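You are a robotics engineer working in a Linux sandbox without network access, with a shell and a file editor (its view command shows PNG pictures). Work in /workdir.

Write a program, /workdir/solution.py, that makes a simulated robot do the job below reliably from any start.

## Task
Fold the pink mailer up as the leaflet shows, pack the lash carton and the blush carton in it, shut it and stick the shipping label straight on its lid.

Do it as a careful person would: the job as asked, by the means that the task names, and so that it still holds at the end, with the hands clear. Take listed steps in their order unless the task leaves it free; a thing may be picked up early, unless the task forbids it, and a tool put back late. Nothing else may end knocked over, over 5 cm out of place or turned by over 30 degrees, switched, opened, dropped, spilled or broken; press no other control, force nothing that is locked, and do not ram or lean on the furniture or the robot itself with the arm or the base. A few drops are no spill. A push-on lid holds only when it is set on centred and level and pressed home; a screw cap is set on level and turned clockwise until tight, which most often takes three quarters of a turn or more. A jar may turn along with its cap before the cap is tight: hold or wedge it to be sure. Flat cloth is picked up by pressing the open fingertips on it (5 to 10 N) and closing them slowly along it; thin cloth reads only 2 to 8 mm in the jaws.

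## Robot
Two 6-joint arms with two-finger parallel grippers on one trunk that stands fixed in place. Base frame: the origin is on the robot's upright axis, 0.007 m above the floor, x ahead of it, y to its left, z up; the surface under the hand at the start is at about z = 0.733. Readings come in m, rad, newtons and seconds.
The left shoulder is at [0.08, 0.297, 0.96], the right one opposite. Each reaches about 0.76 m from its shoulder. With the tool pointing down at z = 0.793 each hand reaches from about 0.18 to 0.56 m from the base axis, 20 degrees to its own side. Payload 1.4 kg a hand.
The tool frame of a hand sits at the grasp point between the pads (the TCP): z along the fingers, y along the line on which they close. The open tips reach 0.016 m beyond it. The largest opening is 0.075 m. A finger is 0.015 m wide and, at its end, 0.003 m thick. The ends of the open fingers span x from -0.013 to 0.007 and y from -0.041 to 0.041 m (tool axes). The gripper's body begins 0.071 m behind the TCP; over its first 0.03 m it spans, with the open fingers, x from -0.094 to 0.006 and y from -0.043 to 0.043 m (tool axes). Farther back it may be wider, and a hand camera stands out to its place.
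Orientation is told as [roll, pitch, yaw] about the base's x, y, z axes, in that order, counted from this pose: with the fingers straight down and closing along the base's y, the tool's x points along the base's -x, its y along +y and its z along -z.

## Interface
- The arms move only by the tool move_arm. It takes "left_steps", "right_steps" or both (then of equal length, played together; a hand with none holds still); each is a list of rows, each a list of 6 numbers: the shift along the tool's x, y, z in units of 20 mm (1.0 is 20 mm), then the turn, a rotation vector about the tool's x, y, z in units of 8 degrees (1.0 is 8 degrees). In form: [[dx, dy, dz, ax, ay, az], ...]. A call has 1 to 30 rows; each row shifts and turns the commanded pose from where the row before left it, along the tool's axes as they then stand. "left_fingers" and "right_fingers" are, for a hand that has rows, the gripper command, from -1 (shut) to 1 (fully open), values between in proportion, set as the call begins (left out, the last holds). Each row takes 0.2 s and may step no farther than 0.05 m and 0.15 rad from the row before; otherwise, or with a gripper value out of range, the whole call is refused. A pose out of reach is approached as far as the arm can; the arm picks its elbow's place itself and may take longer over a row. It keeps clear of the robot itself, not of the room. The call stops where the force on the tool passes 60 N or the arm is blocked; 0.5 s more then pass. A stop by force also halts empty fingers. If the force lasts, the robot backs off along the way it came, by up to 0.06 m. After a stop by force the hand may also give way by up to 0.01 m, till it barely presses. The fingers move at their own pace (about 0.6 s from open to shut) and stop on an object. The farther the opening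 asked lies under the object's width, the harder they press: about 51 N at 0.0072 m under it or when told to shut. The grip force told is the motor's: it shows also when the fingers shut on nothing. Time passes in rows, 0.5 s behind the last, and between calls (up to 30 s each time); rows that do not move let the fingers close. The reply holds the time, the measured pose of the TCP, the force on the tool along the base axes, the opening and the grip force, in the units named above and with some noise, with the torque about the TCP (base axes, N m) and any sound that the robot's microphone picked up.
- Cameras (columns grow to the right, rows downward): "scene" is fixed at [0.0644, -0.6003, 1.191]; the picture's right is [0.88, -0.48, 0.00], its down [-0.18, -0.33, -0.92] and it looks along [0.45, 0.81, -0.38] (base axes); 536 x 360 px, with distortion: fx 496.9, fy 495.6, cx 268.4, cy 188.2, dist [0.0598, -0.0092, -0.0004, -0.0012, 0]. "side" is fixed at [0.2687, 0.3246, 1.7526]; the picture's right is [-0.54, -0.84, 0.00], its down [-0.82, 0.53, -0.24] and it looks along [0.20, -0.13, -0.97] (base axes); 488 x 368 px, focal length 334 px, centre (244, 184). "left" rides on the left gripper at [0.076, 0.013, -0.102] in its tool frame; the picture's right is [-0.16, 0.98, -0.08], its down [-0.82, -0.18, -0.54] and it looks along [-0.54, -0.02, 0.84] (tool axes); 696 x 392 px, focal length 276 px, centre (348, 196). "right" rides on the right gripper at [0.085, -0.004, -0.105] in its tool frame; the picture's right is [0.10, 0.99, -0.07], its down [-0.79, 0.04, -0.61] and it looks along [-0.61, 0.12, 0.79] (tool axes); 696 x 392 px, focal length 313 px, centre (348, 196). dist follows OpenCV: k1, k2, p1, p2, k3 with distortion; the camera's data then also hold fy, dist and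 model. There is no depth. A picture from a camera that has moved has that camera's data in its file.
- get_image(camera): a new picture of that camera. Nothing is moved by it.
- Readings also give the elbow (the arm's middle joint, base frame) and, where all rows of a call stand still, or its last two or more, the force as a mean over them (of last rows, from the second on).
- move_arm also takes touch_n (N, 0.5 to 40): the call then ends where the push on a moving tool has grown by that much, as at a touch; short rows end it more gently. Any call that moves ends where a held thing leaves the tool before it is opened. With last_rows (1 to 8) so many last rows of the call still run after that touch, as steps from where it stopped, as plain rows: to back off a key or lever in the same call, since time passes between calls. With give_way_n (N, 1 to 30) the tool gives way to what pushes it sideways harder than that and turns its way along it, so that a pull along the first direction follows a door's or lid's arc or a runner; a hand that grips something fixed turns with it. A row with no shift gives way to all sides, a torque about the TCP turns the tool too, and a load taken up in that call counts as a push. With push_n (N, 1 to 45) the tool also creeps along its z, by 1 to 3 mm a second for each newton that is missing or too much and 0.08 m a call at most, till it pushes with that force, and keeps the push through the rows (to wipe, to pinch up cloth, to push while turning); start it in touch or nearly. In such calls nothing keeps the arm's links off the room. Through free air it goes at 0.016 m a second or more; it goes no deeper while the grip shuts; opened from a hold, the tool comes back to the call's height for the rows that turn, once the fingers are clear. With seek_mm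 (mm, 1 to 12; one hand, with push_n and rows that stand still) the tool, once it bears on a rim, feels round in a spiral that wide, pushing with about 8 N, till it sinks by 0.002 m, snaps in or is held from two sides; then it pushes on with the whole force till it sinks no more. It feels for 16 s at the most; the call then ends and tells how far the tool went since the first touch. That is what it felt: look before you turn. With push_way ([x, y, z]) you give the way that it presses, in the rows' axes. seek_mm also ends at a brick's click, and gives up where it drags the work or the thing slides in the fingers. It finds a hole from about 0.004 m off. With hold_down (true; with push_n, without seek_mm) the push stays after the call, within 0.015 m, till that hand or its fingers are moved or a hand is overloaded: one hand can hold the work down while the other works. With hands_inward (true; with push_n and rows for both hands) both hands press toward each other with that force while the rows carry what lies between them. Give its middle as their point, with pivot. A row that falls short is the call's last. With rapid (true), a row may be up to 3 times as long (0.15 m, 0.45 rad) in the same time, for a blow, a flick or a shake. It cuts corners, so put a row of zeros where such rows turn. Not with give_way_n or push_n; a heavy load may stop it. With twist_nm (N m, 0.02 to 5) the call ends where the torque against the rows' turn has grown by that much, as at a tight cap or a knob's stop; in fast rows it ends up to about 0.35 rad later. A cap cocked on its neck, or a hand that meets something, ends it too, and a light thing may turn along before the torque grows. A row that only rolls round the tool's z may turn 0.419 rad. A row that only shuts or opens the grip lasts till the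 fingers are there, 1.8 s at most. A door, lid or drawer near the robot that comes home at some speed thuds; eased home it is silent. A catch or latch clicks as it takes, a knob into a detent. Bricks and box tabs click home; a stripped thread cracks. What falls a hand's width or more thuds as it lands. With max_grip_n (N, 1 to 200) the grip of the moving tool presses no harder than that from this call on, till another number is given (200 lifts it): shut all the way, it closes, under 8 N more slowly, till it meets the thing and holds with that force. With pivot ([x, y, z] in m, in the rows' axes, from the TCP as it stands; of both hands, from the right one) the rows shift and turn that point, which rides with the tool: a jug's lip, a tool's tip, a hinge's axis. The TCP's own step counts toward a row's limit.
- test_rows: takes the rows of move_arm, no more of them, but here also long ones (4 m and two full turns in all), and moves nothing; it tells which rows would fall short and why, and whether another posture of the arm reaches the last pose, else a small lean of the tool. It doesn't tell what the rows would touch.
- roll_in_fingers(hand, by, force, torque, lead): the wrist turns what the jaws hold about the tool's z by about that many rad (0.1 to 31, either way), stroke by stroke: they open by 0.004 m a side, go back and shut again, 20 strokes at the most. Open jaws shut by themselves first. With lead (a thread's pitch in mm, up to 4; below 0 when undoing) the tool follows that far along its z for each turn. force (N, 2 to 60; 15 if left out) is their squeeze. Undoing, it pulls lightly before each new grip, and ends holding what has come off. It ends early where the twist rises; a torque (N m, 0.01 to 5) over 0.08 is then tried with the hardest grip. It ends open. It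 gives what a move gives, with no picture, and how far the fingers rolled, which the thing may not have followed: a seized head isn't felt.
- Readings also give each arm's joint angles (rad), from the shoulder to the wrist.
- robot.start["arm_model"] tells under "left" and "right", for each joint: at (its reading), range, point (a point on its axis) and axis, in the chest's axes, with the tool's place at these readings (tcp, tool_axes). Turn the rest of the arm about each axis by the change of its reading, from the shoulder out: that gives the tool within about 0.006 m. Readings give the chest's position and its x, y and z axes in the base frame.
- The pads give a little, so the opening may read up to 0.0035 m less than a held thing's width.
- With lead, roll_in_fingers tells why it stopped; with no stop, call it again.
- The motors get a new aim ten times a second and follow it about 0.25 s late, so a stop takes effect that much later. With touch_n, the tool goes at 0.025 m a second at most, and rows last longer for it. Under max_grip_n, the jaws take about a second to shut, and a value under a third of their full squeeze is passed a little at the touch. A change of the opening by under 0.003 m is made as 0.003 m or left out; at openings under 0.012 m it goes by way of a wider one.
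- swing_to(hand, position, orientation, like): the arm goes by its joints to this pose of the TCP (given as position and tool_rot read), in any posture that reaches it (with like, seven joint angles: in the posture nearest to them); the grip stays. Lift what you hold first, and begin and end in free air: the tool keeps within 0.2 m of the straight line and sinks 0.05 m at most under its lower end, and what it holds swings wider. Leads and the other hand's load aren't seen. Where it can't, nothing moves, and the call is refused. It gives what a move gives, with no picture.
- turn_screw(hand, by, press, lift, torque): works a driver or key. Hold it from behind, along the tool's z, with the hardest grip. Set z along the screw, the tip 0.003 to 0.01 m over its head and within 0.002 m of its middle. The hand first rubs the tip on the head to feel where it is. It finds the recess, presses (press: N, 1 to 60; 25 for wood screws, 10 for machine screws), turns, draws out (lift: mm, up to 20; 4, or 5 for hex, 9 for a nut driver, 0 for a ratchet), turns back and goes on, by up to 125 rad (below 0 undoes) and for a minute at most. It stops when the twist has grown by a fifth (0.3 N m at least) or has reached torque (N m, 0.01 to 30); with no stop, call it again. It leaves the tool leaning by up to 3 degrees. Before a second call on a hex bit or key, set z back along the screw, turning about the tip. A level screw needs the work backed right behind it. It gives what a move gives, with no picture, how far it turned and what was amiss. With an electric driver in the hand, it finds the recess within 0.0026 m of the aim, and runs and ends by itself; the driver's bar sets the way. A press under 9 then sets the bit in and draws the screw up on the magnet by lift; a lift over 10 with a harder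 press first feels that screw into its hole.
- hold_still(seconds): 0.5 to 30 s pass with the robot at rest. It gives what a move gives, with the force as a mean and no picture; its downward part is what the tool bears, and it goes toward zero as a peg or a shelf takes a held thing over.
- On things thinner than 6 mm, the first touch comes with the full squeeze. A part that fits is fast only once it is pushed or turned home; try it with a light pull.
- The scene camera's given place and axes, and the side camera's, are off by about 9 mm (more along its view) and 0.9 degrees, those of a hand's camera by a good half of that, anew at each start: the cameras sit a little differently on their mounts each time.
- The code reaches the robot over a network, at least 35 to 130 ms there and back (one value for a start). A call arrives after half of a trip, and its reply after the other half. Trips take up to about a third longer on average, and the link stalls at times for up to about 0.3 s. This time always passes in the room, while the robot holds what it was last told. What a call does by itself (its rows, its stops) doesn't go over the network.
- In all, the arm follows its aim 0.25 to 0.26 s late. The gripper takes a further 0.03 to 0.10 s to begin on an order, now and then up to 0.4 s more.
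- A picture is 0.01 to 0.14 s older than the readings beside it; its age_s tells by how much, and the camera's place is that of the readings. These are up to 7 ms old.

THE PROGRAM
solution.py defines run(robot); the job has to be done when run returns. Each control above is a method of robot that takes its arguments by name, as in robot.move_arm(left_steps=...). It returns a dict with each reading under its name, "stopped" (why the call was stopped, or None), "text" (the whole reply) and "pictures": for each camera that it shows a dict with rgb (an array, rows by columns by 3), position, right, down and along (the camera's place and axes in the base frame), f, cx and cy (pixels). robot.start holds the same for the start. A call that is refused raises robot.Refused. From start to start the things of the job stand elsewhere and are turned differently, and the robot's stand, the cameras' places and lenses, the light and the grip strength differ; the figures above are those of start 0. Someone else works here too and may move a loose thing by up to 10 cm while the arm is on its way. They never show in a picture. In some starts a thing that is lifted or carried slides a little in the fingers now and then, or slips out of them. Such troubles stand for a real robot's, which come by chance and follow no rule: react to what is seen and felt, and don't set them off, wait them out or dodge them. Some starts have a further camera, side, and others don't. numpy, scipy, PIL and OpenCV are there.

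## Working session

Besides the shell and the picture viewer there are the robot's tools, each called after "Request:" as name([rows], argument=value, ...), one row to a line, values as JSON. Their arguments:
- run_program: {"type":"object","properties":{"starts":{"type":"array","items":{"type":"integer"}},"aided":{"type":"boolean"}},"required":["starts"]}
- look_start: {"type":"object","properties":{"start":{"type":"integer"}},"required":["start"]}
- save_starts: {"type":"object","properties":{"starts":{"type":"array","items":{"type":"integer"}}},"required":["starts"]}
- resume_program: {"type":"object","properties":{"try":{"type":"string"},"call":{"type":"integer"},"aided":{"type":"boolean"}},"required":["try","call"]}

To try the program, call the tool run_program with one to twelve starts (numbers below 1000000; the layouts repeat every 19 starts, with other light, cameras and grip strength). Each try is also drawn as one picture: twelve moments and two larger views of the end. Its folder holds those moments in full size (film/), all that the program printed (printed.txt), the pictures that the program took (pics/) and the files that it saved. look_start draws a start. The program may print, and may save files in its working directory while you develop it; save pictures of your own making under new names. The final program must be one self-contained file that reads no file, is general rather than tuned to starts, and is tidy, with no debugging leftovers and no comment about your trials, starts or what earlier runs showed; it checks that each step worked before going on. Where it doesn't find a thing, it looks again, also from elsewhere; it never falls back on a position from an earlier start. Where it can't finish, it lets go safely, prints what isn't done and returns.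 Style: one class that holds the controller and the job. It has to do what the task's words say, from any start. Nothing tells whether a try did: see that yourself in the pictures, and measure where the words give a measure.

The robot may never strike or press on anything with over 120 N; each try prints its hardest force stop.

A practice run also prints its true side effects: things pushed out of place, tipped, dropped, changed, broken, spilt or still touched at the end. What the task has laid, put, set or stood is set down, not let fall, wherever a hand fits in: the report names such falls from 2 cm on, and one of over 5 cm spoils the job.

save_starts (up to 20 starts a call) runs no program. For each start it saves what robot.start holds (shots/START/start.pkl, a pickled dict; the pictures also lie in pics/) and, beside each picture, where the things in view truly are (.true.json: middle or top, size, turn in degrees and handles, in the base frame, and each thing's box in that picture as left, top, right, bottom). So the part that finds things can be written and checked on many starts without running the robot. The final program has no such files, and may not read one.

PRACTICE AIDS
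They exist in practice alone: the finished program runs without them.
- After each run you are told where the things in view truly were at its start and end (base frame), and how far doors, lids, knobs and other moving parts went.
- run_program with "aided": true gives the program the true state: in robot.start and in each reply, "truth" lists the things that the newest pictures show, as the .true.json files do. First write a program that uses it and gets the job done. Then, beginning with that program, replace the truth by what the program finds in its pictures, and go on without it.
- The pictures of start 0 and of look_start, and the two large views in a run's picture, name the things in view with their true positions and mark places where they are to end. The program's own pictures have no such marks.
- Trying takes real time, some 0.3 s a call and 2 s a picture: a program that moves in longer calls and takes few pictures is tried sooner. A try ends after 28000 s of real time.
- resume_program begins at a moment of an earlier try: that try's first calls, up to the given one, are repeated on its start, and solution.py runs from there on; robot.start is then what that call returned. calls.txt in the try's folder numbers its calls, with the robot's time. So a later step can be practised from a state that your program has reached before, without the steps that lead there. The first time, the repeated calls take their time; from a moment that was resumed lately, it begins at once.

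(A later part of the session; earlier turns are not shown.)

View /workdir/start0/pics/000_scene.png

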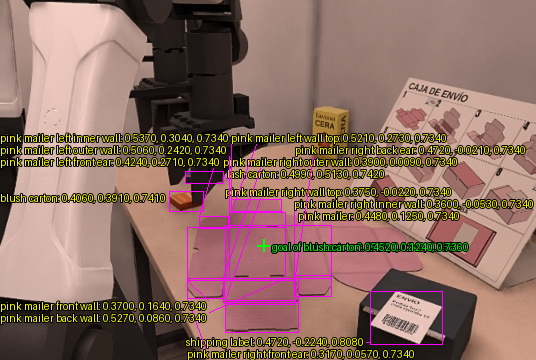

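```bash
cd /workdir && ls v runs/024_start9 runs/024_start9/film && python3 tab.py && cat runs/024_start9/out.txt && tail -40 runs/023_start9/solution.py
```

```text
runs/024_start9:
calls.txt
film
film.png
log.pkl
out.txt
pics
printed.txt
solution.py

runs/024_start9/film:
00_22s.png
01_33s.png
02_38s.png
03_50s.png
04_55s.png
05_61s.png
06_67s.png
07_73s.png
08_75s.png
09_83s.png
10_89s.png
11_93s.png

v:
a.png
b.png
lefts.png
rect.png
rights.png
s0_left.png
s0_right.png
s0_scene.png
s0_side.png
scenes.png
sides.png
0 L [0.3022, 0.256, 0.9474] R [0.2722, 0.0045, 0.9468] scene [ 0.0644 -0.6003  1.191 ] 496.9 side [0.2687 0.3246 1.7526]
    pink mailer [0.448, 0.125, 0.734] [0.196, 0.113, 0.003] -116.0 0
    lash carton [0.499, 0.513, 0.742] [0.092, 0.044, 0.018] -24.0 0
    blush carton [0.406, 0.391, 0.741] [0.056, 0.056, 0.017] -83.0 0
    shipping label [0.472, -0.224, 0.808] [0.06, 0.085, 0.0] -63.0 0
1 L [0.307, 0.1291, 0.9648] R [0.3106, -0.119, 0.9639] scene [ 0.2657 -0.9242  1.2062] 482.3 side [0.6692 0.1091 1.8185]
    pink mailer [0.48, -0.071, 0.751] [0.196, 0.113, 0.003] 98.0 0
    lash carton [0.362, 0.16, 0.759] [0.093, 0.044, 0.018] -79.0 0
    blush carton [0.524, 0.339, 0.758] [0.055, 0.055, 0.017] 86.0 0
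    shipping label [0.455, -0.429, 0.825] [0.06, 0.085, 0.0] -96.0 0
2 L [0.3061, 0.2481, 0.9486] R [0.369, -0.4608, 0.9487] scene [ 0.693  -0.8335  1.2093] 477.5 side [ 0.0973 -0.1904  1.7629]
    pink mailer [0.403, 0.031, 0.736] [0.196, 0.113, 0.003] -145.0 0
    lash carton [0.534, 0.415, 0.743] [0.089, 0.042, 0.017] 149.0 0
    blush carton [0.425, 0.345, 0.744] [0.056, 0.056, 0.019] 123.0 0
    shipping label [0.435, -0.27, 0.81] [0.06, 0.085, 0.0] -135.0 0
3 L [0.3228, 0.2289, 0.9453] R [0.3243, -0.0763, 0.9444] scene [ 0.3597 -0.8847  1.065 ] 501.8 side [ 0.173  -0.1485  2.1306]
    pink mailer [0.447, 0.091, 0.732] [0.196, 0.113, 0.003] -61.0 0
    lash carton [0.367, 0.349, 0.739] [0.096, 0.045, 0.017] -21.0 0
    blush carton [0.655, 0.348, 0.739] [0.051, 0.051, 0.017] 36.0 0
    shipping label [0.482, -0.341, 0.805] [0.06, 0.085, 0.0] -98.0 0
4 L [0.3163, 0.2358, 0.9765] R [0.2671, -0.0569, 0.9553] scene [ 0.0386 -0.671   1.051 ] 482.3 side [ 0.0484 -0.1794  2.0181]
    pink mailer [0.383, 0.061, 0.742] [0.196, 0.113, 0.003] -61.0 0
    lash carton [0.612, 0.335, 0.749] [0.098, 0.046, 0.016] -119.0 0
    blush carton [0.444, 0.355, 0.75] [0.055, 0.055, 0.017] -107.0 0
    shipping label [0.52, -0.219, 0.816] [0.06, 0.085, 0.0] -123.0 0
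5 L [0.3224, 0.2325, 1.0153] R [0.3257, -0.0724, 0.9491] scene [ 0.2795 -0.7572  1.2049] 465.0 side [0.567  0.1562 1.7584]
    pink mailer [0.424, 0.062, 0.737] [0.196, 0.113, 0.003] 134.0 0
    lash carton [0.475, 0.383, 0.744] [0.102, 0.048, 0.016] 7.0 0
    blush carton [0.636, 0.342, 0.745] [0.05, 0.05, 0.019] -109.0 0
    shipping label [0.467, -0.303, 0.81] [0.06, 0.085, 0.0] -67.0 0
6 L [0.2837, 0.4362, 1.0161] R [0.3427, -0.1895, 0.9576] scene [-0.0619 -0.8097  1.3029] 468.4 side [0.3088 0.032  1.8801]
    pink mailer [0.543, -0.074, 0.745] [0.196, 0.113, 0.003] 85.0 0
    lash carton [0.442, 0.169, 0.751] [0.101, 0.048, 0.016] 150.0 0
    blush carton [0.713, 0.104, 0.752] [0.051, 0.051, 0.018] -174.0 0
    shipping label [0.279, -0.461, 0.818] [0.06, 0.085, 0.0] -108.0 0
7 L [0.3305, 0.2577, 0.9561] R [0.2665, -0.0555, 0.9569] scene [ 0.197  -0.7301  1.232 ] 492.0 side [ 0.255  -0.0045  1.7715]
    pink mailer [0.438, 0.067, 0.744] [0.196, 0.113, 0.003] -120.0 0
    lash carton [0.371, 0.334, 0.751] [0.103, 0.049, 0.017] 91.0 0
    blush carton [0.466, 0.375, 0.751] [0.048, 0.048, 0.017] -131.0 0
    shipping label [0.464, -0.27, 0.817] [0.06, 0.085, 0.0] -65.0 0
8 L [0.307, 0.1342, 0.9525] R [0.2654, -0.0643, 1.0] scene [ 0.0517 -0.7958  1.246 ] 477.5 side [ 0.743  -0.2081  1.8027]
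    pink mailer [0.439, 0.029, 0.739] [0.196, 0.113, 0.003] -67.0 0
    lash carton [0.352, 0.321, 0.745] [0.091, 0.043, 0.016] -5.0 0
    blush carton [0.463, 0.28, 0.747] [0.049, 0.049, 0.019] 39.0 0
    shipping label [0.562, -0.421, 0.812] [0.06, 0.085, 0.0] -58.0 0
9 L [0.2852, 0.5681, 0.9544] R [0.3196, -0.0941, 0.9534] scene [ 0.1466 -0.6401  1.1709] 496.9 side [0.2714 0.3288 1.7695]
    pink mailer [0.439, 0.037, 0.74] [0.196, 0.113, 0.003] -90.0 0
    lash carton [0.579, 0.375, 0.748] [0.101, 0.048, 0.018] 176.0 0
    blush carton [0.628, 0.262, 0.748] [0.05, 0.05, 0.018] -131.0 0
    shipping label [0.562, -0.211, 0.814] [0.06, 0.085, 0.0] -124.0 0
10 L [0.2752, 0.2828, 0.9628] R [0.2729, 0.011, 0.9624] scene [ 0.1596 -0.7355  1.1147] 472.8 side [ 0.0026 -0.1646  2.0752]
    pink mailer [0.301, 0.164, 0.749] [0.196, 0.113, 0.003] -108.0 0
    lash carton [0.575, 0.371, 0.756] [0.089, 0.042, 0.017] 18.0 0
    blush carton [0.356, 0.461, 0.757] [0.05, 0.05, 0.019] -146.0 0
    shipping label [0.512, -0.244, 0.823] [0.06, 0.085, 0.0] -78.0 0
11 L [0.2734, 0.2856, 0.9884] R [0.272, 0.0141, 0.9597] scene [ 0.6919 -0.7144  1.1749] 474.2 side [-0.0279 -0.2122  2.129 ]
    pink mailer [0.342, 0.224, 0.747] [0.196, 0.113, 0.003] -103.0 0
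    lash carton [0.593, 0.473, 0.754] [0.1, 0.047, 0.016] 39.0 0
    blush carton [0.294, 0.443, 0.754] [0.053, 0.053, 0.017] 48.0 0
    shipping label [0.499, -0.273, 0.821] [0.06, 0.085, 0.0] -63.0 0
12 L [0.267, 0.4625, 0.9853] R [0.308, -0.1291, 0.979] scene [ 0.0526 -0.8695  1.2333] 477.5 side [0.0999 0.0331 1.8229]
    pink mailer [0.431, -0.052, 0.739] [0.196, 0.113, 0.003] -104.0 0
    lash carton [0.59, 0.329, 0.746] [0.097, 0.046, 0.017] -130.0 0
    blush carton [0.572, 0.235, 0.747] [0.054, 0.054, 0.019] -6.0 0
    shipping label [0.515, -0.459, 0.813] [0.06, 0.085, 0.0] -136.0 0
13 L [0.283, 0.274, 0.9826] R [0.2726, -0.016, 0.9495] scene [ 0.2144 -0.6476  1.1453] 472.8 side [ 0.2151 -0.0318  1.7408]
    pink mailer [0.391, 0.144, 0.737] [0.196, 0.113, 0.003] -127.0 0
    lash carton [0.451, 0.528, 0.744] [0.1, 0.047, 0.017] 107.0 0
    blush carton [0.397, 0.434, 0.745] [0.052, 0.052, 0.019] -50.0 0
    shipping label [0.56, -0.177, 0.811] [0.06, 0.085, 0.0] -73.0 0
14 L [0.2152, 0.5084, 1.0155] R [0.2662, -0.0663, 0.9923] scene [ 0.2224 -0.7417  1.1019] 477.5 side [0.2392 0.3295 1.7602]
    pink mailer [0.401, 0.072, 0.741] [0.196, 0.113, 0.003] -77.0 0
    lash carton [0.481, 0.36, 0.748] [0.097, 0.046, 0.018] -154.0 0
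    blush carton [0.652, 0.398, 0.748] [0.049, 0.049, 0.018] 136.0 0
    shipping label [0.524, -0.24, 0.815] [0.06, 0.085, 0.0] -49.0 0
15 L [0.3207, 0.2294, 1.0161] R [0.267, -0.0556, 0.9557] scene [ 0.1523 -0.7461  1.0604] 477.5 side [ 0.0412 -0.0501  2.0903]
    pink mailer [0.354, 0.031, 0.743] [0.196, 0.113, 0.003] -89.0 0
    lash carton [0.266, 0.363, 0.75] [0.089, 0.042, 0.018] 163.0 0
    blush carton [0.383, 0.398, 0.751] [0.053, 0.053, 0.018] -34.0 0
    shipping label [0.498, -0.21, 0.817] [0.06, 0.085, 0.0] -74.0 0
16 L [0.3123, 0.2424, 0.9612] R [0.2895, -0.4203, 0.9583] scene [ 0.5253 -0.8899  1.2115] 482.3 side [ 0.1434 -0.1401  1.8147]
    pink mailer [0.403, 0.027, 0.748] [0.196, 0.113, 0.003] -72.0 0
    lash carton [0.348, 0.333, 0.755] [0.093, 0.044, 0.018] 87.0 0
    blush carton [0.651, 0.378, 0.755] [0.053, 0.053, 0.017] -75.0 0
    shipping label [0.575, -0.238, 0.821] [0.06, 0.085, 0.0] -74.0 0
17 L [0.373, 0.2358, 0.9573] R [0.3229, -0.0882, 0.9572] scene [ 0.4987 -0.7532  1.2753] 414.3 side [0.1488 0.0966 2.0986]
    pink mailer [0.446, 0.031, 0.745] [0.196, 0.113, 0.003] -128.0 0
    lash carton [0.711, 0.212, 0.752] [0.095, 0.045, 0.017] 154.0 0
    blush carton [0.557, 0.375, 0.752] [0.048, 0.048, 0.018] -151.0 0
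    shipping label [0.576, -0.304, 0.818] [0.06, 0.085, 0.0] -112.0 0
18 L [0.3648, 0.4754, 0.9438] R [0.3173, -0.2311, 1.0037] scene [ 0.1263 -0.9186  1.2541] 477.5 side [ 0.525  -0.1174  1.8885]
    pink mailer [0.401, -0.124, 0.732] [0.196, 0.113, 0.003] -99.0 0
    lash carton [0.479, 0.153, 0.739] [0.091, 0.043, 0.018] 37.0 0
    blush carton [0.557, 0.27, 0.74] [0.049, 0.049, 0.019] -18.0 0
    shipping label [0.446, -0.536, 0.805] [0.06, 0.085, 0.0] -91.0 0
{'pink mailer right inner wall', 'pink mailer tuck flap', 'label feeder', 'pink mailer right wall top', 'pink mailer front wall', 'pink mailer right outer wall', 'pink mailer right lid wing', 'pink mailer lid', 'pink mailer left wall top', 'pink mailer inside', 'pink mailer', 'pink mailer back wall', 'pink mailer right back ear', 'pink mailer left lid wing', 'blush carton', 'pink mailer left inner wall', 'shipping label', 'pink mailer left outer wall', 'pink mailer right front ear', 'pink mailer left back ear', 'lash carton', 'pink mailer left front ear'}
resumed /workdir/runs/023_start9/state_48_up.pkl
[49 55.2] under l[-208 -1 14] F[-4 6 -1] w30.0 box[0 0 0] -0 liw=1 lwt=15
[50 56.2] 15 l[-196  0 43] F[-1 4 -3] w30.0 box[0 0 0] -0 liw=4 low=6 lwt=21
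[51 57.2] 30 l[-184 -0 67] F[ 1 -5 -1] w30.1 box[0 0 0] -0 liw=7 low=15 lwt=27
[52 58.2] 42 l[-171 -0 86] F[-0 -2 -0] w30.1 box[0 0 0] -0 liw=8 low=25 lwt=30
[53 59.6] deeper l[-171  1 76] F[-2 7 -1] w30.1 box[0 0 0] -0 liw=8 low=22 lwt=29
[54 61.0] grip l[-176  1 74] F[-3 2 -0] w2.2 box[ 1 -0 0] -0 liw=5 low=27 lwt=28
[56 63.4] 50 l[-174  1 83] F[-3 2 -4] w2.2 box[ 1 -0 0] -0 liw=-8 low=47 lwt=4
[57 65.0] back l[-192  0 60] F[ 1 -2 0] w2.2 box[0 0 0] -0 liw=-2 low=28 lwt=11
[58 66.8] open l[-188 -0 64] F[ 0 -0 0] w75.0 box[0 0 0] -0 low=20 lwt=12
[60 68.7] l[-189 -2 62] F[-1 -1 0] w2.2 box[0 0 0] -0 liw=-5 low=31 lwt=9
[61 71.3] 70 l[-140  1 104] F[-3 6 -0] w2.2 box[0 1 0] -0 liw=-8 low=69 lwt=1
[62 72.9] back l[-174  0 81] F[ 1 -1 -2] w2.2 box[0 1 0] -0 liw=-2 low=42 lwt=10
[63 74.5] open l[-173 -0 80] F[0 2 1] w75.0 box[0 1 0] -0 low=30 lwt=11
[65 76.2] l[-173 -1 80] F[ 0 -2 -0] w2.1 box[0 1 0] -0 liw=-3 low=43 lwt=9
[66 78.8] 90 l[-100  0 112] F[-4 -3 1] w2.1 box[-1 1 0] -0 liw=-8 low=90
[67 81.0] back l[-152  0 97] F[ 1 -0 -2] w2.1 box[-1 1 0] -0 liw=-1 low=57 lwt=8
[68 82.8] open l[-150 -1 96] F[ 0 -0 1] w74.8 box[-1 1 0] -0 low=42 lwt=9
[70 84.5] l[-153 -1 96] F[-0 -0 -1] w2.1 box[-1 1 0] -0 liw=-2 low=56 lwt=9
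[71 87.1] 110 l[-63 -1 108] F[ -8 -11 -1] w2.1 box[-1 2 1] -1 liw=-7 low=111 lwt=-2
[72 89.2] back l[-126  0 108] F[0 1 1] w2.1 box[-1 2 0] -1 low=72 lwt=8
[73 90.8] open l[-124 -1 104] F[1 1 0] w75.0 box[-1 2 0] -1 low=56 lwt=8
[75 92.5] l[-124 -1 105] F[ 0 -1 -0] w2.1 box[-1 2 0] -1 liw=-3 low=74 lwt=6
e "solution.py", line 577, in run
    try: experiment(j,tag)
         ~~~~~~~~~~^^^^^^^
  File "solution.py", line 609, in experiment
    go(*[arc(a,108,90-a+8,ft=2,f=-3) for a in np.linspace(a0,a1,5)],tag=a1)
    ~~^^^^^^^^^^^^^^^^^^^^^^^^^^^^^^^^^^^^^^^^^^^^^^^^^^^^^^^^^^^^^^^^^^^^^
  File "solution.py", line 603, in go
    def go(*ps,tag='',**k): j.move(left=list(ps),speed=100,**k); status(j,tag,'left')
                            ~~~~~~^^^^^^^^^^^^^^^^^^^^^^^^^^^^^
  File "solution.py", line 334, in move
    stops[hand] += [self.command(hand, between(start, tip, i / count), load + (push - load) * i / count)
                    ~~~~~~~~~~~~^^^^^^^^^^^^^^^^^^^^^^^^^^^^^^^^^^^^^^^^^^^^^^^^^^^^^^^^^^^^^^^^^^^^^^^^
  File "solution.py", line 317, in command
    raise RuntimeError(f"the {hand} hand can't reach {tip[:3, 3].round()}")
RuntimeError: the left hand can't reach [433.  74. 830.]

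        if st: j.__dict__.update(pickle.loads(st))
        fresh={t['name']:t for t in r.get('truth') or []}; T={**T,**fresh}
        if name=='get_image':
            c=k['camera']; v=dict(r['pictures'][c],name=c,n=r['n'],T=T,fresh=fresh,reading=j.reading,box=j.box,angles=getattr(j,'angles',None)); v['rgb']=cv2.imdecode(v['rgb'],1)
            if c in SIDE: v.update(joints=j.read_joints(c),eye=j.tool(c)@j.mount[c])
            else: v['eye']=j.fixed_eye[c]
            V.append(v)
    return j,V,L
def experiment(j,tag):
    B=j.box; P=lambda p,R,F=(0,0,0):spot(j.box,p,R,F)
    now=lambda n:j.robot.T['pink mailer '+n]['now']
    RR=aimed((-1,.1,-1),(0,-1,0))
    j.move(right=[P((10,0,60),RR),P((10,0,10),RR)],left=[j.hover('left',380,280,150)])
    j.move(right=[P((10,0,5),RR),P((10,0,5),RR,(0,0,-20))]); status(j,'',"right")
    def arc(a,r,lean,f=0,dz=0,fz=0,w=0,ft=0):
        a=a*DEG; R=aimed((np.tan(lean*DEG),0,-1),(0,-1,0)); c=R[:,1]*np.sign(R[0,1])
        return P(np.array((-98.2-r*np.cos(a),0,r*np.sin(a)+dz+2))+c*w/2,R,(f*np.cos(a)+ft*np.sin(a),0,-f*np.sin(a)-fz+ft*np.cos(a)))
    def go(*ps,tag='',**k): j.move(left=list(ps),speed=100,**k); status(j,tag,'left')
    w=30
    def vee(a,lean,f,ft,r=64,dz=0,fz=0):
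        a=a*DEG; R=aimed((np.tan(lean*DEG),0,-1),(0,-1,0)); c=R[:,1]*np.sign(R[0,1])
        return P(np.array((-165-r*np.cos(a),0,r*np.sin(a)+dz))+c*w/2,R,(f*np.cos(a)+ft*np.sin(a),0,-f*np.sin(a)-fz+ft*np.cos(a)))
    for lean,f in ((30,5),(20,7),(8,7)):
        j.move(fingers={'left':w},left=[vee(0,lean,0,0,69,50),vee(0,lean,0,0,69,8)]); j.settle('left'); status(j,'',"left")
        go(vee(0,lean,0,0,69,0,4)); go(vee(0,lean,3,0,66,0,4),vee(0,lean,7,0,65,0,4),tag='in')
        for a in (10,20,30,40,50,60):
            go(vee(a-4,lean,f,min(3,a/9)),vee(a,lean,f,min(3,a/9)),tag=round(a))
            if a==30: j.look('left')
        go(vee(45,lean,0,0,90),vee(15,lean,0,0,90),tag='free'); j.box=j.gauge@true_box(j.robot.T)
        if now('left inner wall')+now('left wall top')>12: break
    keep(j,'up')
    if now('left inner wall')<4 and j.robot.fresh: return
    j.move(fingers={'left':25},left=[arc(0,145,50,0,5,w=25),arc(0,112,50,0,5,w=25)]); status(j,'under',"left")
    for a in (15,30): go(arc(a-7,110,50,w=25),arc(a,110,50,w=25),tag=a)
    go(arc(38,108,52),fingers={'left':0}); go(arc(38,108,52),tag='grip'); j.look('scene'); a0=38
    for a1 in (50,70,90,110):
        go(*[arc(a,108,90-a,ft=1) for a in np.linspace(a0,a1,5)],tag=a1)
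        go(arc(a1-8,108,98-a1),arc(a1-15,108,105-a1),arc(a1-15,108,105-a1),fingers={'left':75},tag='open'); a0=a1-15
        j.look('scene')
        go(arc(a0,108,90-a0),arc(a0,108,90-a0),fingers={'left':0})
```

View /workdir/runs/024_start9/film.png

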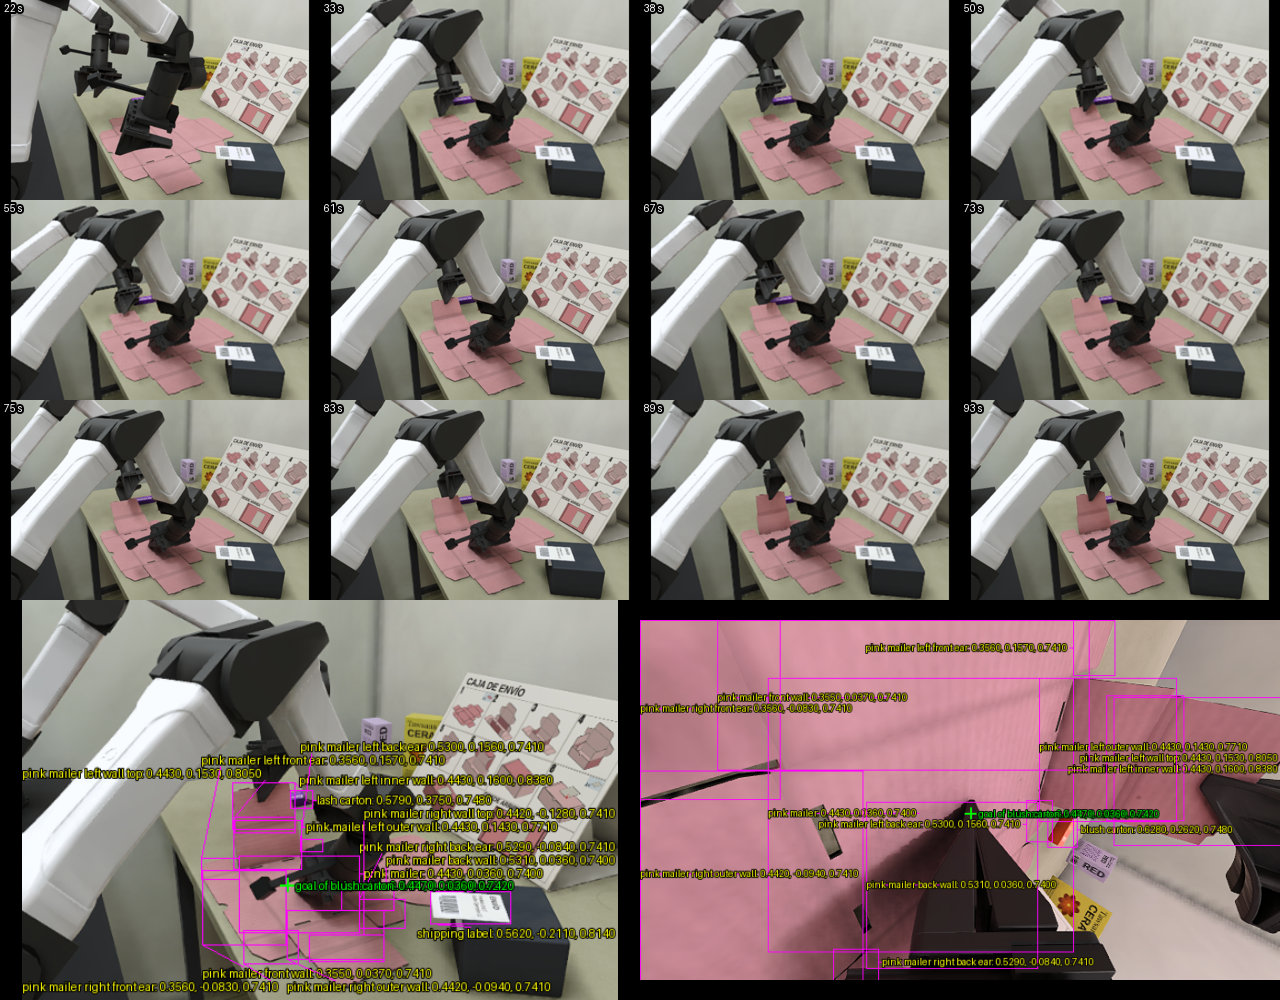

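View /workdir/v/sides.png

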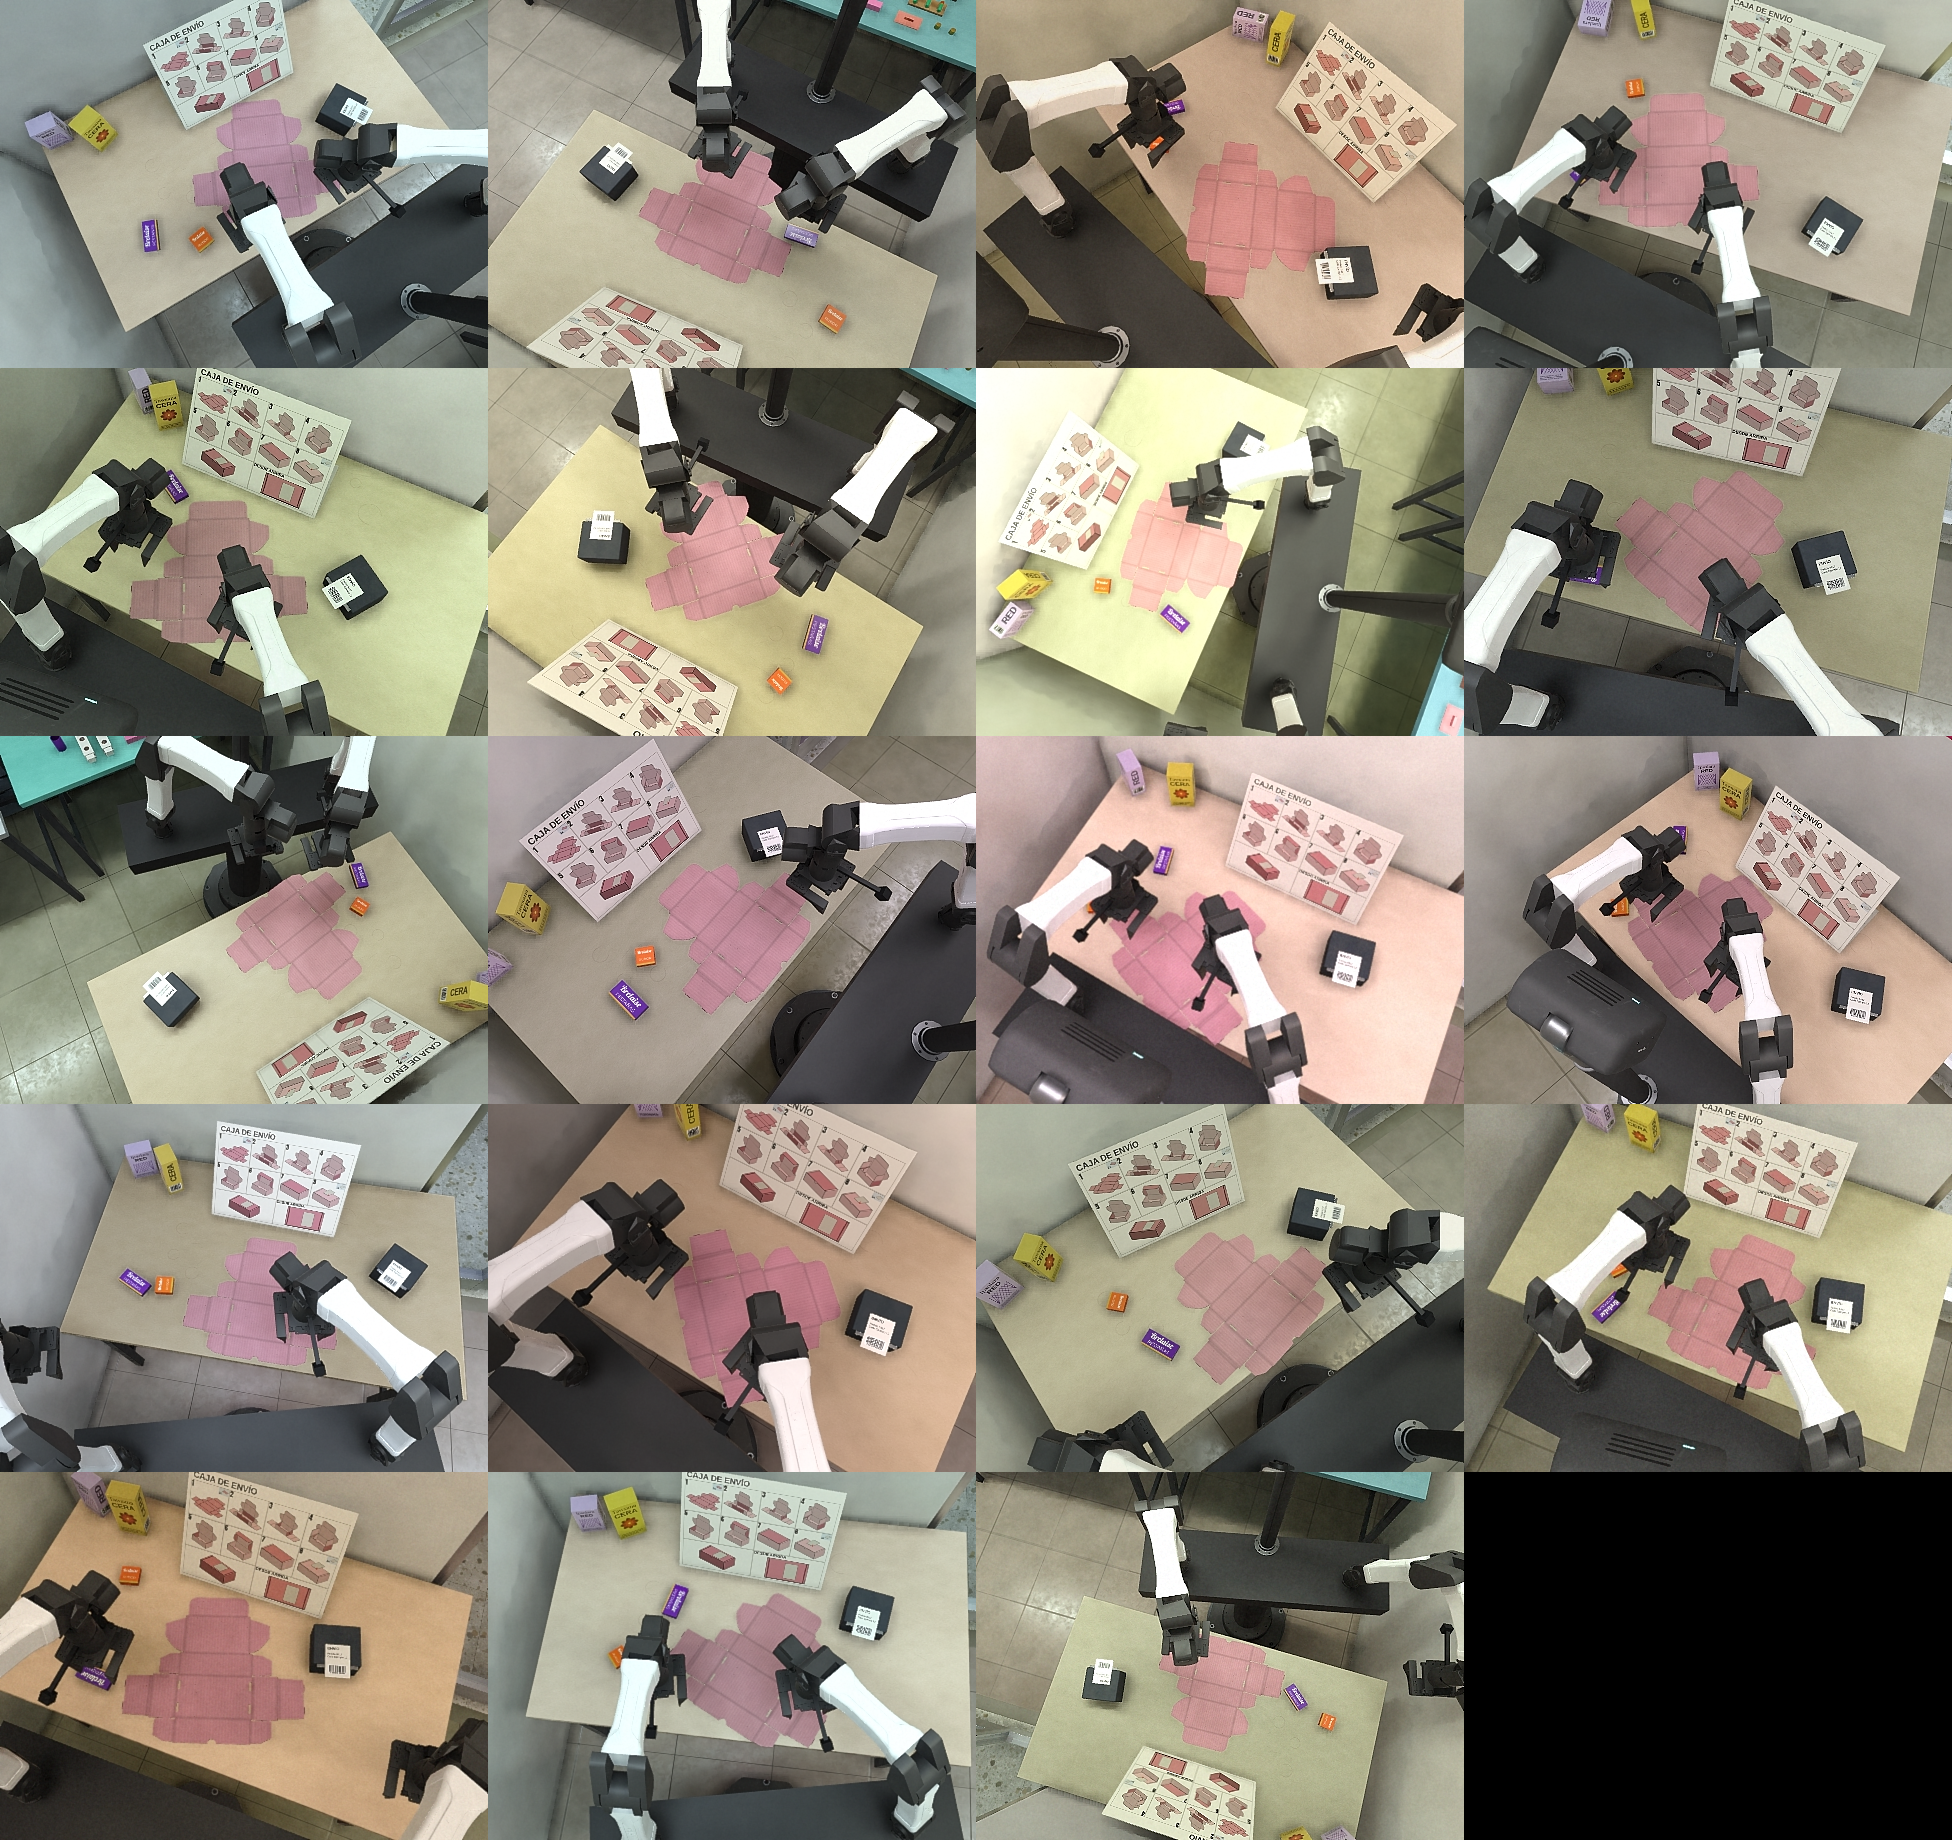

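```bash
cd /workdir && ls shots/9 shots/9/pics && python3 -c "
import json
for f in ['side','scene']:
  d=json.load(open('shots/9/pics/000_%s.true.json'%f))
  for t in (d if isinstance(d,list) else d.get('things',d)): print(t)
  print()
" | cut -c1-400 | head -50; cat runs/024_start9/printed.txt
```

```text
shots/9:
pics
start.pkl

shots/9/pics:
000_left.json
000_left.png
000_left.true.json
000_right.json
000_right.png
000_right.true.json
000_scene.json
000_scene.png
000_scene.true.json
000_side.json
000_side.png
000_side.true.json
{'name': 'pink mailer', 'centre': [0.439, 0.037, 0.74], 'size': [0.196, 0.113, 0.003], 'yaw': -90.0, 'tilt': 0, 'foot_top_z': [0.739, 0.742], 'box': [224, 166, 300, 242]}
{'name': 'lash carton', 'centre': [0.579, 0.375, 0.748], 'size': [0.101, 0.048, 0.018], 'yaw': 176.0, 'tilt': 0, 'foot_top_z': [0.739, 0.757], 'box': [121, 244, 161, 285]}
{'name': 'pink mailer inside', 'top': [0.443, 0.037, 0.742], 'size': [0.152, 0.086], 'yaw': -90.0}
{'name': 'blush carton', 'centre': [0.628, 0.262, 0.748], 'size': [0.05, 0.05, 0.018], 'yaw': -131.0, 'tilt': 0, 'foot_top_z': [0.739, 0.757], 'box': [147, 210, 168, 231]}
{'name': 'shipping label', 'centre': [0.562, -0.211, 0.814], 'size': [0.06, 0.085, 0.0], 'yaw': -124.0, 'tilt': 0, 'foot_top_z': [0.813, 0.815], 'box': [270, 91, 295, 121]}
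{'name': 'pink mailer right front ear', 'centre': [0.353, -0.083, 0.74], 'handles': [[0.357, -0.103, 0.74]], 'moves': 'turns', 'axis': [-1.0, 0.0, 0.0], 'pivot': [0.351, -0.058, 0.74], 'now': -0.0, 'shut_open': [90.0, 0.0], 'box': [300, 178, 322, 203]}
{'name': 'pink mailer right outer wall', 'centre': [0.44, -0.093, 0.74], 'moves': 'turns', 'axis': [-1.0, 0.0, 0.0], 'pivot': [0.44, -0.061, 0.74], 'now': -0.0, 'shut_open': [90.0, 0.0], 'box': [268, 151, 313, 189]}
{'name': 'pink mailer right wall top', 'centre': [0.44, -0.128, 0.74], 'moves': 'turns', 'axis': [-1.0, 0.0, 0.0], 'pivot': [0.44, -0.124, 0.74], 'now': 0.0, 'shut_open': [90.0, 0.0], 'box': [283, 150, 313, 173]}
{'name': 'pink mailer right inner wall', 'centre': [0.44, -0.162, 0.74], 'handles': [[0.44, -0.185, 0.74]], 'moves': 'turns', 'axis': [-1.0, 0.0, 0.0], 'pivot': [0.44, -0.131, 0.74], 'now': 0.0, 'shut_open': [90.0, 0.0], 'box': [284, 136, 322, 171]}
{'name': 'pink mailer front wall', 'centre': [0.352, 0.037, 0.74], 'moves': 'turns', 'axis': [0.0, 1.0, 0.0], 'pivot': [0.383, 0.037, 0.74], 'now': 0.0, 'shut_open': [90.0, 0.0], 'box': [257, 190, 317, 256]}
{'name': 'pink mailer right back ear', 'centre': [0.526, -0.083, 0.74], 'handles': [[0.522, -0.102, 0.74]], 'moves': 'turns', 'axis': [-1.0, 0.0, 0.0], 'pivot': [0.528, -0.058, 0.74], 'now': 0.0, 'shut_open': [90.0, 0.0], 'box': [251, 145, 277, 166]}
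{'name': 'pink mailer back wall', 'centre': [0.528, 0.037, 0.74], 'moves': 'turns', 'axis': [0.0, -1.0, 0.0], 'pivot': [0.496, 0.037, 0.74], 'now': -0.0, 'shut_open': [90.0, 0.0], 'box': [208, 154, 267, 216]}
{'name': 'pink mailer left front ear', 'centre': [0.353, 0.157, 0.74], 'handles': [[0.357, 0.176, 0.74]], 'moves': 'turns', 'axis': [1.0, 0.0, 0.0], 'pivot': [0.351, 0.132, 0.74], 'now': -0.0, 'shut_open': [90.0, 0.0], 'box': [247, 242, 275, 267]}
{'name': 'label feeder', 'centre': [0.596, -0.234, 0.776], 'size': [0.12, 0.118, 0.075], 'yaw': -124.0, 'tilt': 0, 'foot_top_z': [0.739, 0.814], 'box': [254, 74, 299, 126]}
{'name': 'pink mailer left outer wall', 'centre': [0.439, 0.167, 0.74], 'moves': 'turns', 'axis': [1.0, 0.0, 0.0], 'pivot': [0.439, 0.135, 0.74], 'now': -0.0, 'shut_open': [90.0, 0.0], 'box': [209, 217, 256, 261]}
{'name': 'pink mailer right lid wing', 'centre': [0.614, -0.073, 0.74], 'handles': [[0.626, -0.096, 0.74]], 'moves': 'turns', 'axis': [-1.0, 0.0, 0.0], 'pivot': [0.612, -0.05, 0.74], 'now': 0.0, 'shut_open': [90.0, 0.0], 'box': [223, 127, 251, 155]}

{'name': 'pink mailer', 'centre': [0.439, 0.037, 0.74], 'size': [0.196, 0.113, 0.003], 'yaw': -90.0, 'tilt': 0, 'foot_top_z': [0.739, 0.742], 'box': [193, 230, 301, 299]}
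{'name': 'lash carton', 'centre': [0.579, 0.375, 0.748], 'size': [0.101, 0.048, 0.018], 'yaw': 176.0, 'tilt': 0, 'foot_top_z': [0.739, 0.757], 'box': [230, 171, 261, 189]}
{'name': 'pink mailer inside', 'top': [0.443, 0.037, 0.742], 'size': [0.152, 0.086], 'yaw': -90.0}
{'name': 'blush carton', 'centre': [0.628, 0.262, 0.748], 'size': [0.05, 0.05, 0.018], 'yaw': -131.0, 'tilt': 0, 'foot_top_z': [0.739, 0.757], 'box': [264, 184, 291, 201]}
{'name': 'shipping label', 'centre': [0.562, -0.211, 0.814], 'size': [0.06, 0.085, 0.0], 'yaw': -124.0, 'tilt': 0, 'foot_top_z': [0.813, 0.815], 'box': [367, 262, 439, 291]}
{'name': 'pink mailer right front ear', 'centre': [0.353, -0.083, 0.74], 'handles': [[0.357, -0.103, 0.74]], 'moves': 'turns', 'axis': [-1.0, 0.0, 0.0], 'pivot': [0.351, -0.058, 0.74], 'now': -0.0, 'shut_open': [90.0, 0.0], 'box': [198, 297, 247, 327]}
{'name': 'pink mailer right outer wall', 'centre': [0.44, -0.093, 0.74], 'moves': 'turns', 'axis': [-1.0, 0.0, 0.0], 'pivot': [0.44, -0.061, 0.74], 'now': -0.0, 'shut_open': [90.0, 0.0], 'box': [236, 279, 324, 323]}
{'name': 'pink mailer right wall top', 'centre': [0.44, -0.128, 0.74], 'moves': 'turns', 'axis': [-1.0, 0.0, 0.0], 'pivot': [0.44, -0.124, 0.74], 'now': 0.0, 'shut_open': [90.0, 0.0], 'box': [256, 301, 324, 324]}
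{'name': 'pink mailer right inner wall', 'centre': [0.44, -0.162, 0.74], 'handles': [[0.44, -0.185, 0.74]], 'moves': 'turns', 'axis': [-1.0, 0.0, 0.0], 'pivot': [0.44, -0.131, 0.74], 'now': 0.0, 'shut_open': [90.0, 0.0], 'box': [258, 303, 346, 352]}
{'name': 'pink mailer front wall', 'centre': [0.352, 0.037, 0.74], 'moves': 'turns', 'axis': [0.0, 1.0, 0.0], 'pivot': [0.383, 0.037, 0.74], 'now': 0.0, 'shut_open': [90.0, 0.0], 'box': [160, 244, 235, 310]}
{'name': 'pink mailer right back ear', 'centre': [0.526, -0.083, 0.74], 'handles': [[0.522, -0.102, 0.74]], 'moves': 'turns', 'axis': [-1.0, 0.0, 0.0], 'pivot': [0.528, -0.058, 0.74], 'now': 0.0, 'shut_open': [90.0, 0.0], 'box': [302, 269, 342, 296]}
{'name': 'pink mailer back wall', 'centre': [0.528, 0.037, 0.74], 'moves': 'turns', 'axis': [0.0, -1.0, 0.0], 'pivot': [0.496, 0.037, 0.74], 'now': -0.0, 'shut_open': [90.0, 0.0], 'box': [250, 224, 333, 280]}
{'name': 'pink mailer left front ear', 'centre': [0.353, 0.157, 0.74], 'handles': [[0.357, 0.176, 0.74]], 'moves': 'turns', 'axis': [1.0, 0.0, 0.0], 'pivot': [0.351, 0.132, 0.74], 'now': -0.0, 'shut_open': [90.0, 0.0], 'box': [159, 233, 192, 251]}
{'name': 'label feeder', 'centre': [0.596, -0.234, 0.776], 'size': [0.12, 0.118, 0.075], 'yaw': -124.0, 'tilt': 0, 'foot_top_z': [0.739, 0.814], 'box': [383, 254, 494, 359]}
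{'name': 'pink mailer left outer wall', 'centre': [0.439, 0.167, 0.74], 'moves': 'turns', 'axis': [1.0, 0.0, 0.0], 'pivot': [0.439, 0.135, 0.74], 'now': -0.0, 'shut_open': [90.0, 0.0], 'box': [182, 217, 249, 243]}
{'name': 'pink mailer right lid wing', 'centre': [0.614, -0.073, 0.74], 'handles': [[0.626, -0.096, 0.74]], 'moves': 'turns', 'axis': [-1.0, 0.0, 0.0], 'pivot': [0.612, -0.05, 0.74], 'now': 0.0, 'shut_open': [90.0, 0.0], 'box': [331, 252, 384, 276]}
```

```bash
cd /workdir && cat > dev/e7.py <<'EOF'
def experiment(j,tag):
    B=j.box; P=lambda p,R,F=(0,0,0):spot(j.box,p,R,F)
    def arc(a,r,lean,f=0,dz=0,fz=0,w=0,ft=0,x0=-98.2,off=0):
        a=a*DEG; R=aimed((np.tan(lean*DEG),0,-1),(0,-1,0)); c=R[:,1]*np.sign(R[0,1])
        return P(np.array((x0-r*np.cos(a)-off*np.sin(a),0,r*np.sin(a)+dz+2-off*np.cos(a)))+c*w/2,R,(f*np.cos(a)+ft*np.sin(a),0,-f*np.sin(a)-fz+ft*np.cos(a)))
    def go(*ps,tag='',**k): j.move(left=list(ps),speed=100,**k); status(j,tag,'left')
    RR=aimed((-1,.1,-1),(0,-1,0))
    j.move(right=[P((10,0,20),RR),P((85,0,20),RR),P((85,0,5),RR),P((85,0,5),RR,(0,0,-20))])
    j.move(fingers={'left':30},left=[arc(0,145,50,0,25,w=30),arc(0,145,50,0,4,w=30),arc(0,116,50,0,4,w=30)])
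    go(*[arc(a,112,50,w=30,ft=2) for a in (8,15,22,30,36,42)])
    go(arc(45,105,30,ft=2),arc(45,105,30,ft=2),tag='deeper')
    go(*[arc(45,105,30,ft=2)]*3,fingers={'left':0},tag='grip'); j.look('scene')
    go(*[arc(a,108,90-a+8,ft=2,f=-3) for a in np.linspace(45,110,8)],tag=110)
    go(*[arc(a,108,90-a) for a in np.linspace(110,75,4)],tag='back')
    go(*[arc(75,108,15)]*3,arc(65,160,25),arc(30,170,50),fingers={'left':75},tag='open')
    go(arc(15,150,55),arc(30,70,55),fingers={'left':0},tag='out'); keep(j,'x')
    for a1 in (110,130,150,175,175):
        go(*[arc(a,50,min(55,max(10,160-a)),off=4,ft=4*min(1,(a-50)/50)) for a in np.linspace(50,a1,10)],tag=a1); j.look('scene')
        go(*[arc(a,50,min(55,max(10,160-a)),off=4) for a in np.linspace(a1,30,8)],tag='back')
    go(*[arc(a,50,min(55,max(10,160-a)),off=4,ft=4*min(1,(a-50)/50)) for a in np.linspace(50,a1,10)],tag=a1)
    j.note(j.robot.hold_still(seconds=15)); status(j,'held','left')
    go(*[arc(a,50,min(55,max(10,160-a)),off=4) for a in np.linspace(a1,30,8)],tag='back')
    j.note(j.robot.hold_still(seconds=15)); status(j,'rest','left')
EOF
./build.sh dev/e7.py && python3 dry.py runs/023_start9/state_48_up.pkl; rm -f state_*.pkl
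```

```text
== state 58 x
dry ok 77
```

Request:
resume_program(try="023_start9", call=48, aided=true)

```text
start 9: the program ran to its end; ended at 144 s after 29 calls; force stops 0; side effects: order box is still touched; picture: runs/025_start9/film.png
truly, at the start (base frame, m): pink mailer middle [0.439, 0.037, 0.74], turned -90.0 degrees; lash carton middle [0.579, 0.375, 0.748], turned 176.0 degrees; pink mailer inside top [0.443, 0.037, 0.742], turned -90.0 degrees; blush carton middle [0.628, 0.262, 0.748], turned -131.0 degrees; shipping label middle [0.562, -0.211, 0.814], turned -124.0 degrees; pink mailer right front ear middle [0.353, -0.083, 0.74], turned to -0.0 degrees (shut 90.0, open 0.0); pink mailer right outer wall middle [0.44, -0.093, 0.74], turned to -0.0 degrees (shut 90.0, open 0.0); pink mailer right wall top middle [0.44, -0.128, 0.74], turned to 0.0 degrees (shut 90.0, open 0.0); pink mailer right inner wall middle [0.44, -0.162, 0.74], turned to 0.0 degrees (shut 90.0, open 0.0); pink mailer front wall middle [0.352, 0.037, 0.74], turned to 0.0 degrees (shut 90.0, open 0.0); pink mailer right back ear middle [0.526, -0.083, 0.74], turned to 0.0 degrees (shut 90.0, open 0.0); pink mailer back wall middle [0.528, 0.037, 0.74], turned to -0.0 degrees (shut 90.0, open 0.0); pink mailer left front ear middle [0.353, 0.157, 0.74], turned to -0.0 degrees (shut 90.0, open 0.0); label feeder middle [0.596, -0.234, 0.776], turned -124.0 degrees; pink mailer left outer wall middle [0.439, 0.167, 0.74], turned to -0.0 degrees (shut 90.0, open 0.0); pink mailer right lid wing middle [0.614, -0.073, 0.74], turned to 0.0 degrees (shut 90.0, open 0.0)
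truly, at the end (base frame, m): pink mailer middle [0.44, 0.034, 0.74], turned -90.0 degrees; lash carton middle [0.579, 0.375, 0.748], turned 176.0 degrees; pink mailer inside top [0.444, 0.034, 0.742], turned -90.0 degrees; blush carton middle [0.628, 0.262, 0.748], turned -131.0 degrees; shipping label middle [0.562, -0.211, 0.814], turned -124.0 degrees; pink mailer right outer wall middle [0.44, -0.096, 0.741], turned to 0.8 degrees (shut 90.0, open 0.0); pink mailer left outer wall middle [0.439, 0.135, 0.772], turned to 84.2 degrees (shut 90.0, open 0.0); pink mailer left wall top middle [0.439, 0.138, 0.807], turned to 11.7 degrees (shut 90.0, open 0.0); pink mailer right wall top middle [0.441, -0.131, 0.741], turned to -0.0 degrees (shut 90.0, open 0.0); pink mailer left inner wall middle [0.439, 0.135, 0.841], turned to -0.7 degrees (shut 90.0, open 0.0); pink mailer right back ear middle [0.527, -0.086, 0.741], turned to 1.4 degrees (shut 90.0, open 0.0); pink mailer right front ear middle [0.354, -0.087, 0.741], turned to 1.4 degrees (shut 90.0, open 0.0); pink mailer left back ear middle [0.526, 0.154, 0.741], turned to 0.0 degrees (shut 90.0, open 0.0); pink mailer left front ear middle [0.352, 0.153, 0.741], turned to 0.0 degrees (shut 90.0, open 0.0); pink mailer right inner wall middle [0.441, -0.165, 0.742], turned to -0.0 degrees (shut 90.0, open 0.0); pink mailer back wall middle [0.528, 0.034, 0.74], turned to -0.0 degrees (shut 90.0, open 0.0)
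truly, parts that move: pink mailer right front ear turns from 90 (shut) to 0 (open) degrees: -0 at the start, -0 to 1.4 on the way, 1.4 at the end; pink mailer right outer wall turns from 90 (shut) to 0 (open) degrees: -0 at the start, -0 to 1 on the way, 0.8 at the end; pink mailer right wall top turns from 90 (shut) to 0 (open) degrees: 0 at the start, 0 to 0 on the way, -0 at the end; pink mailer right inner wall turns from 90 (shut) to 0 (open) degrees: 0 at the start, 0 to 0 on the way, -0 at the end; pink mailer front wall turns from 90 (shut) to 0 (open) degrees: 0 at the start, 0 to 0 on the way, -0 at the end; pink mailer right back ear turns from 90 (shut) to 0 (open) degrees: 0 at the start, 0 to 1.4 on the way, 1.4 at the end; pink mailer back wall turns from 90 (shut) to 0 (open) degrees: -0 at the start, -0 to -0 on the way, -0 at the end; pink mailer left front ear turns from 90 (shut) to 0 (open) degrees: -0 at the start, -0 to -0 on the way, 0 at the end
```

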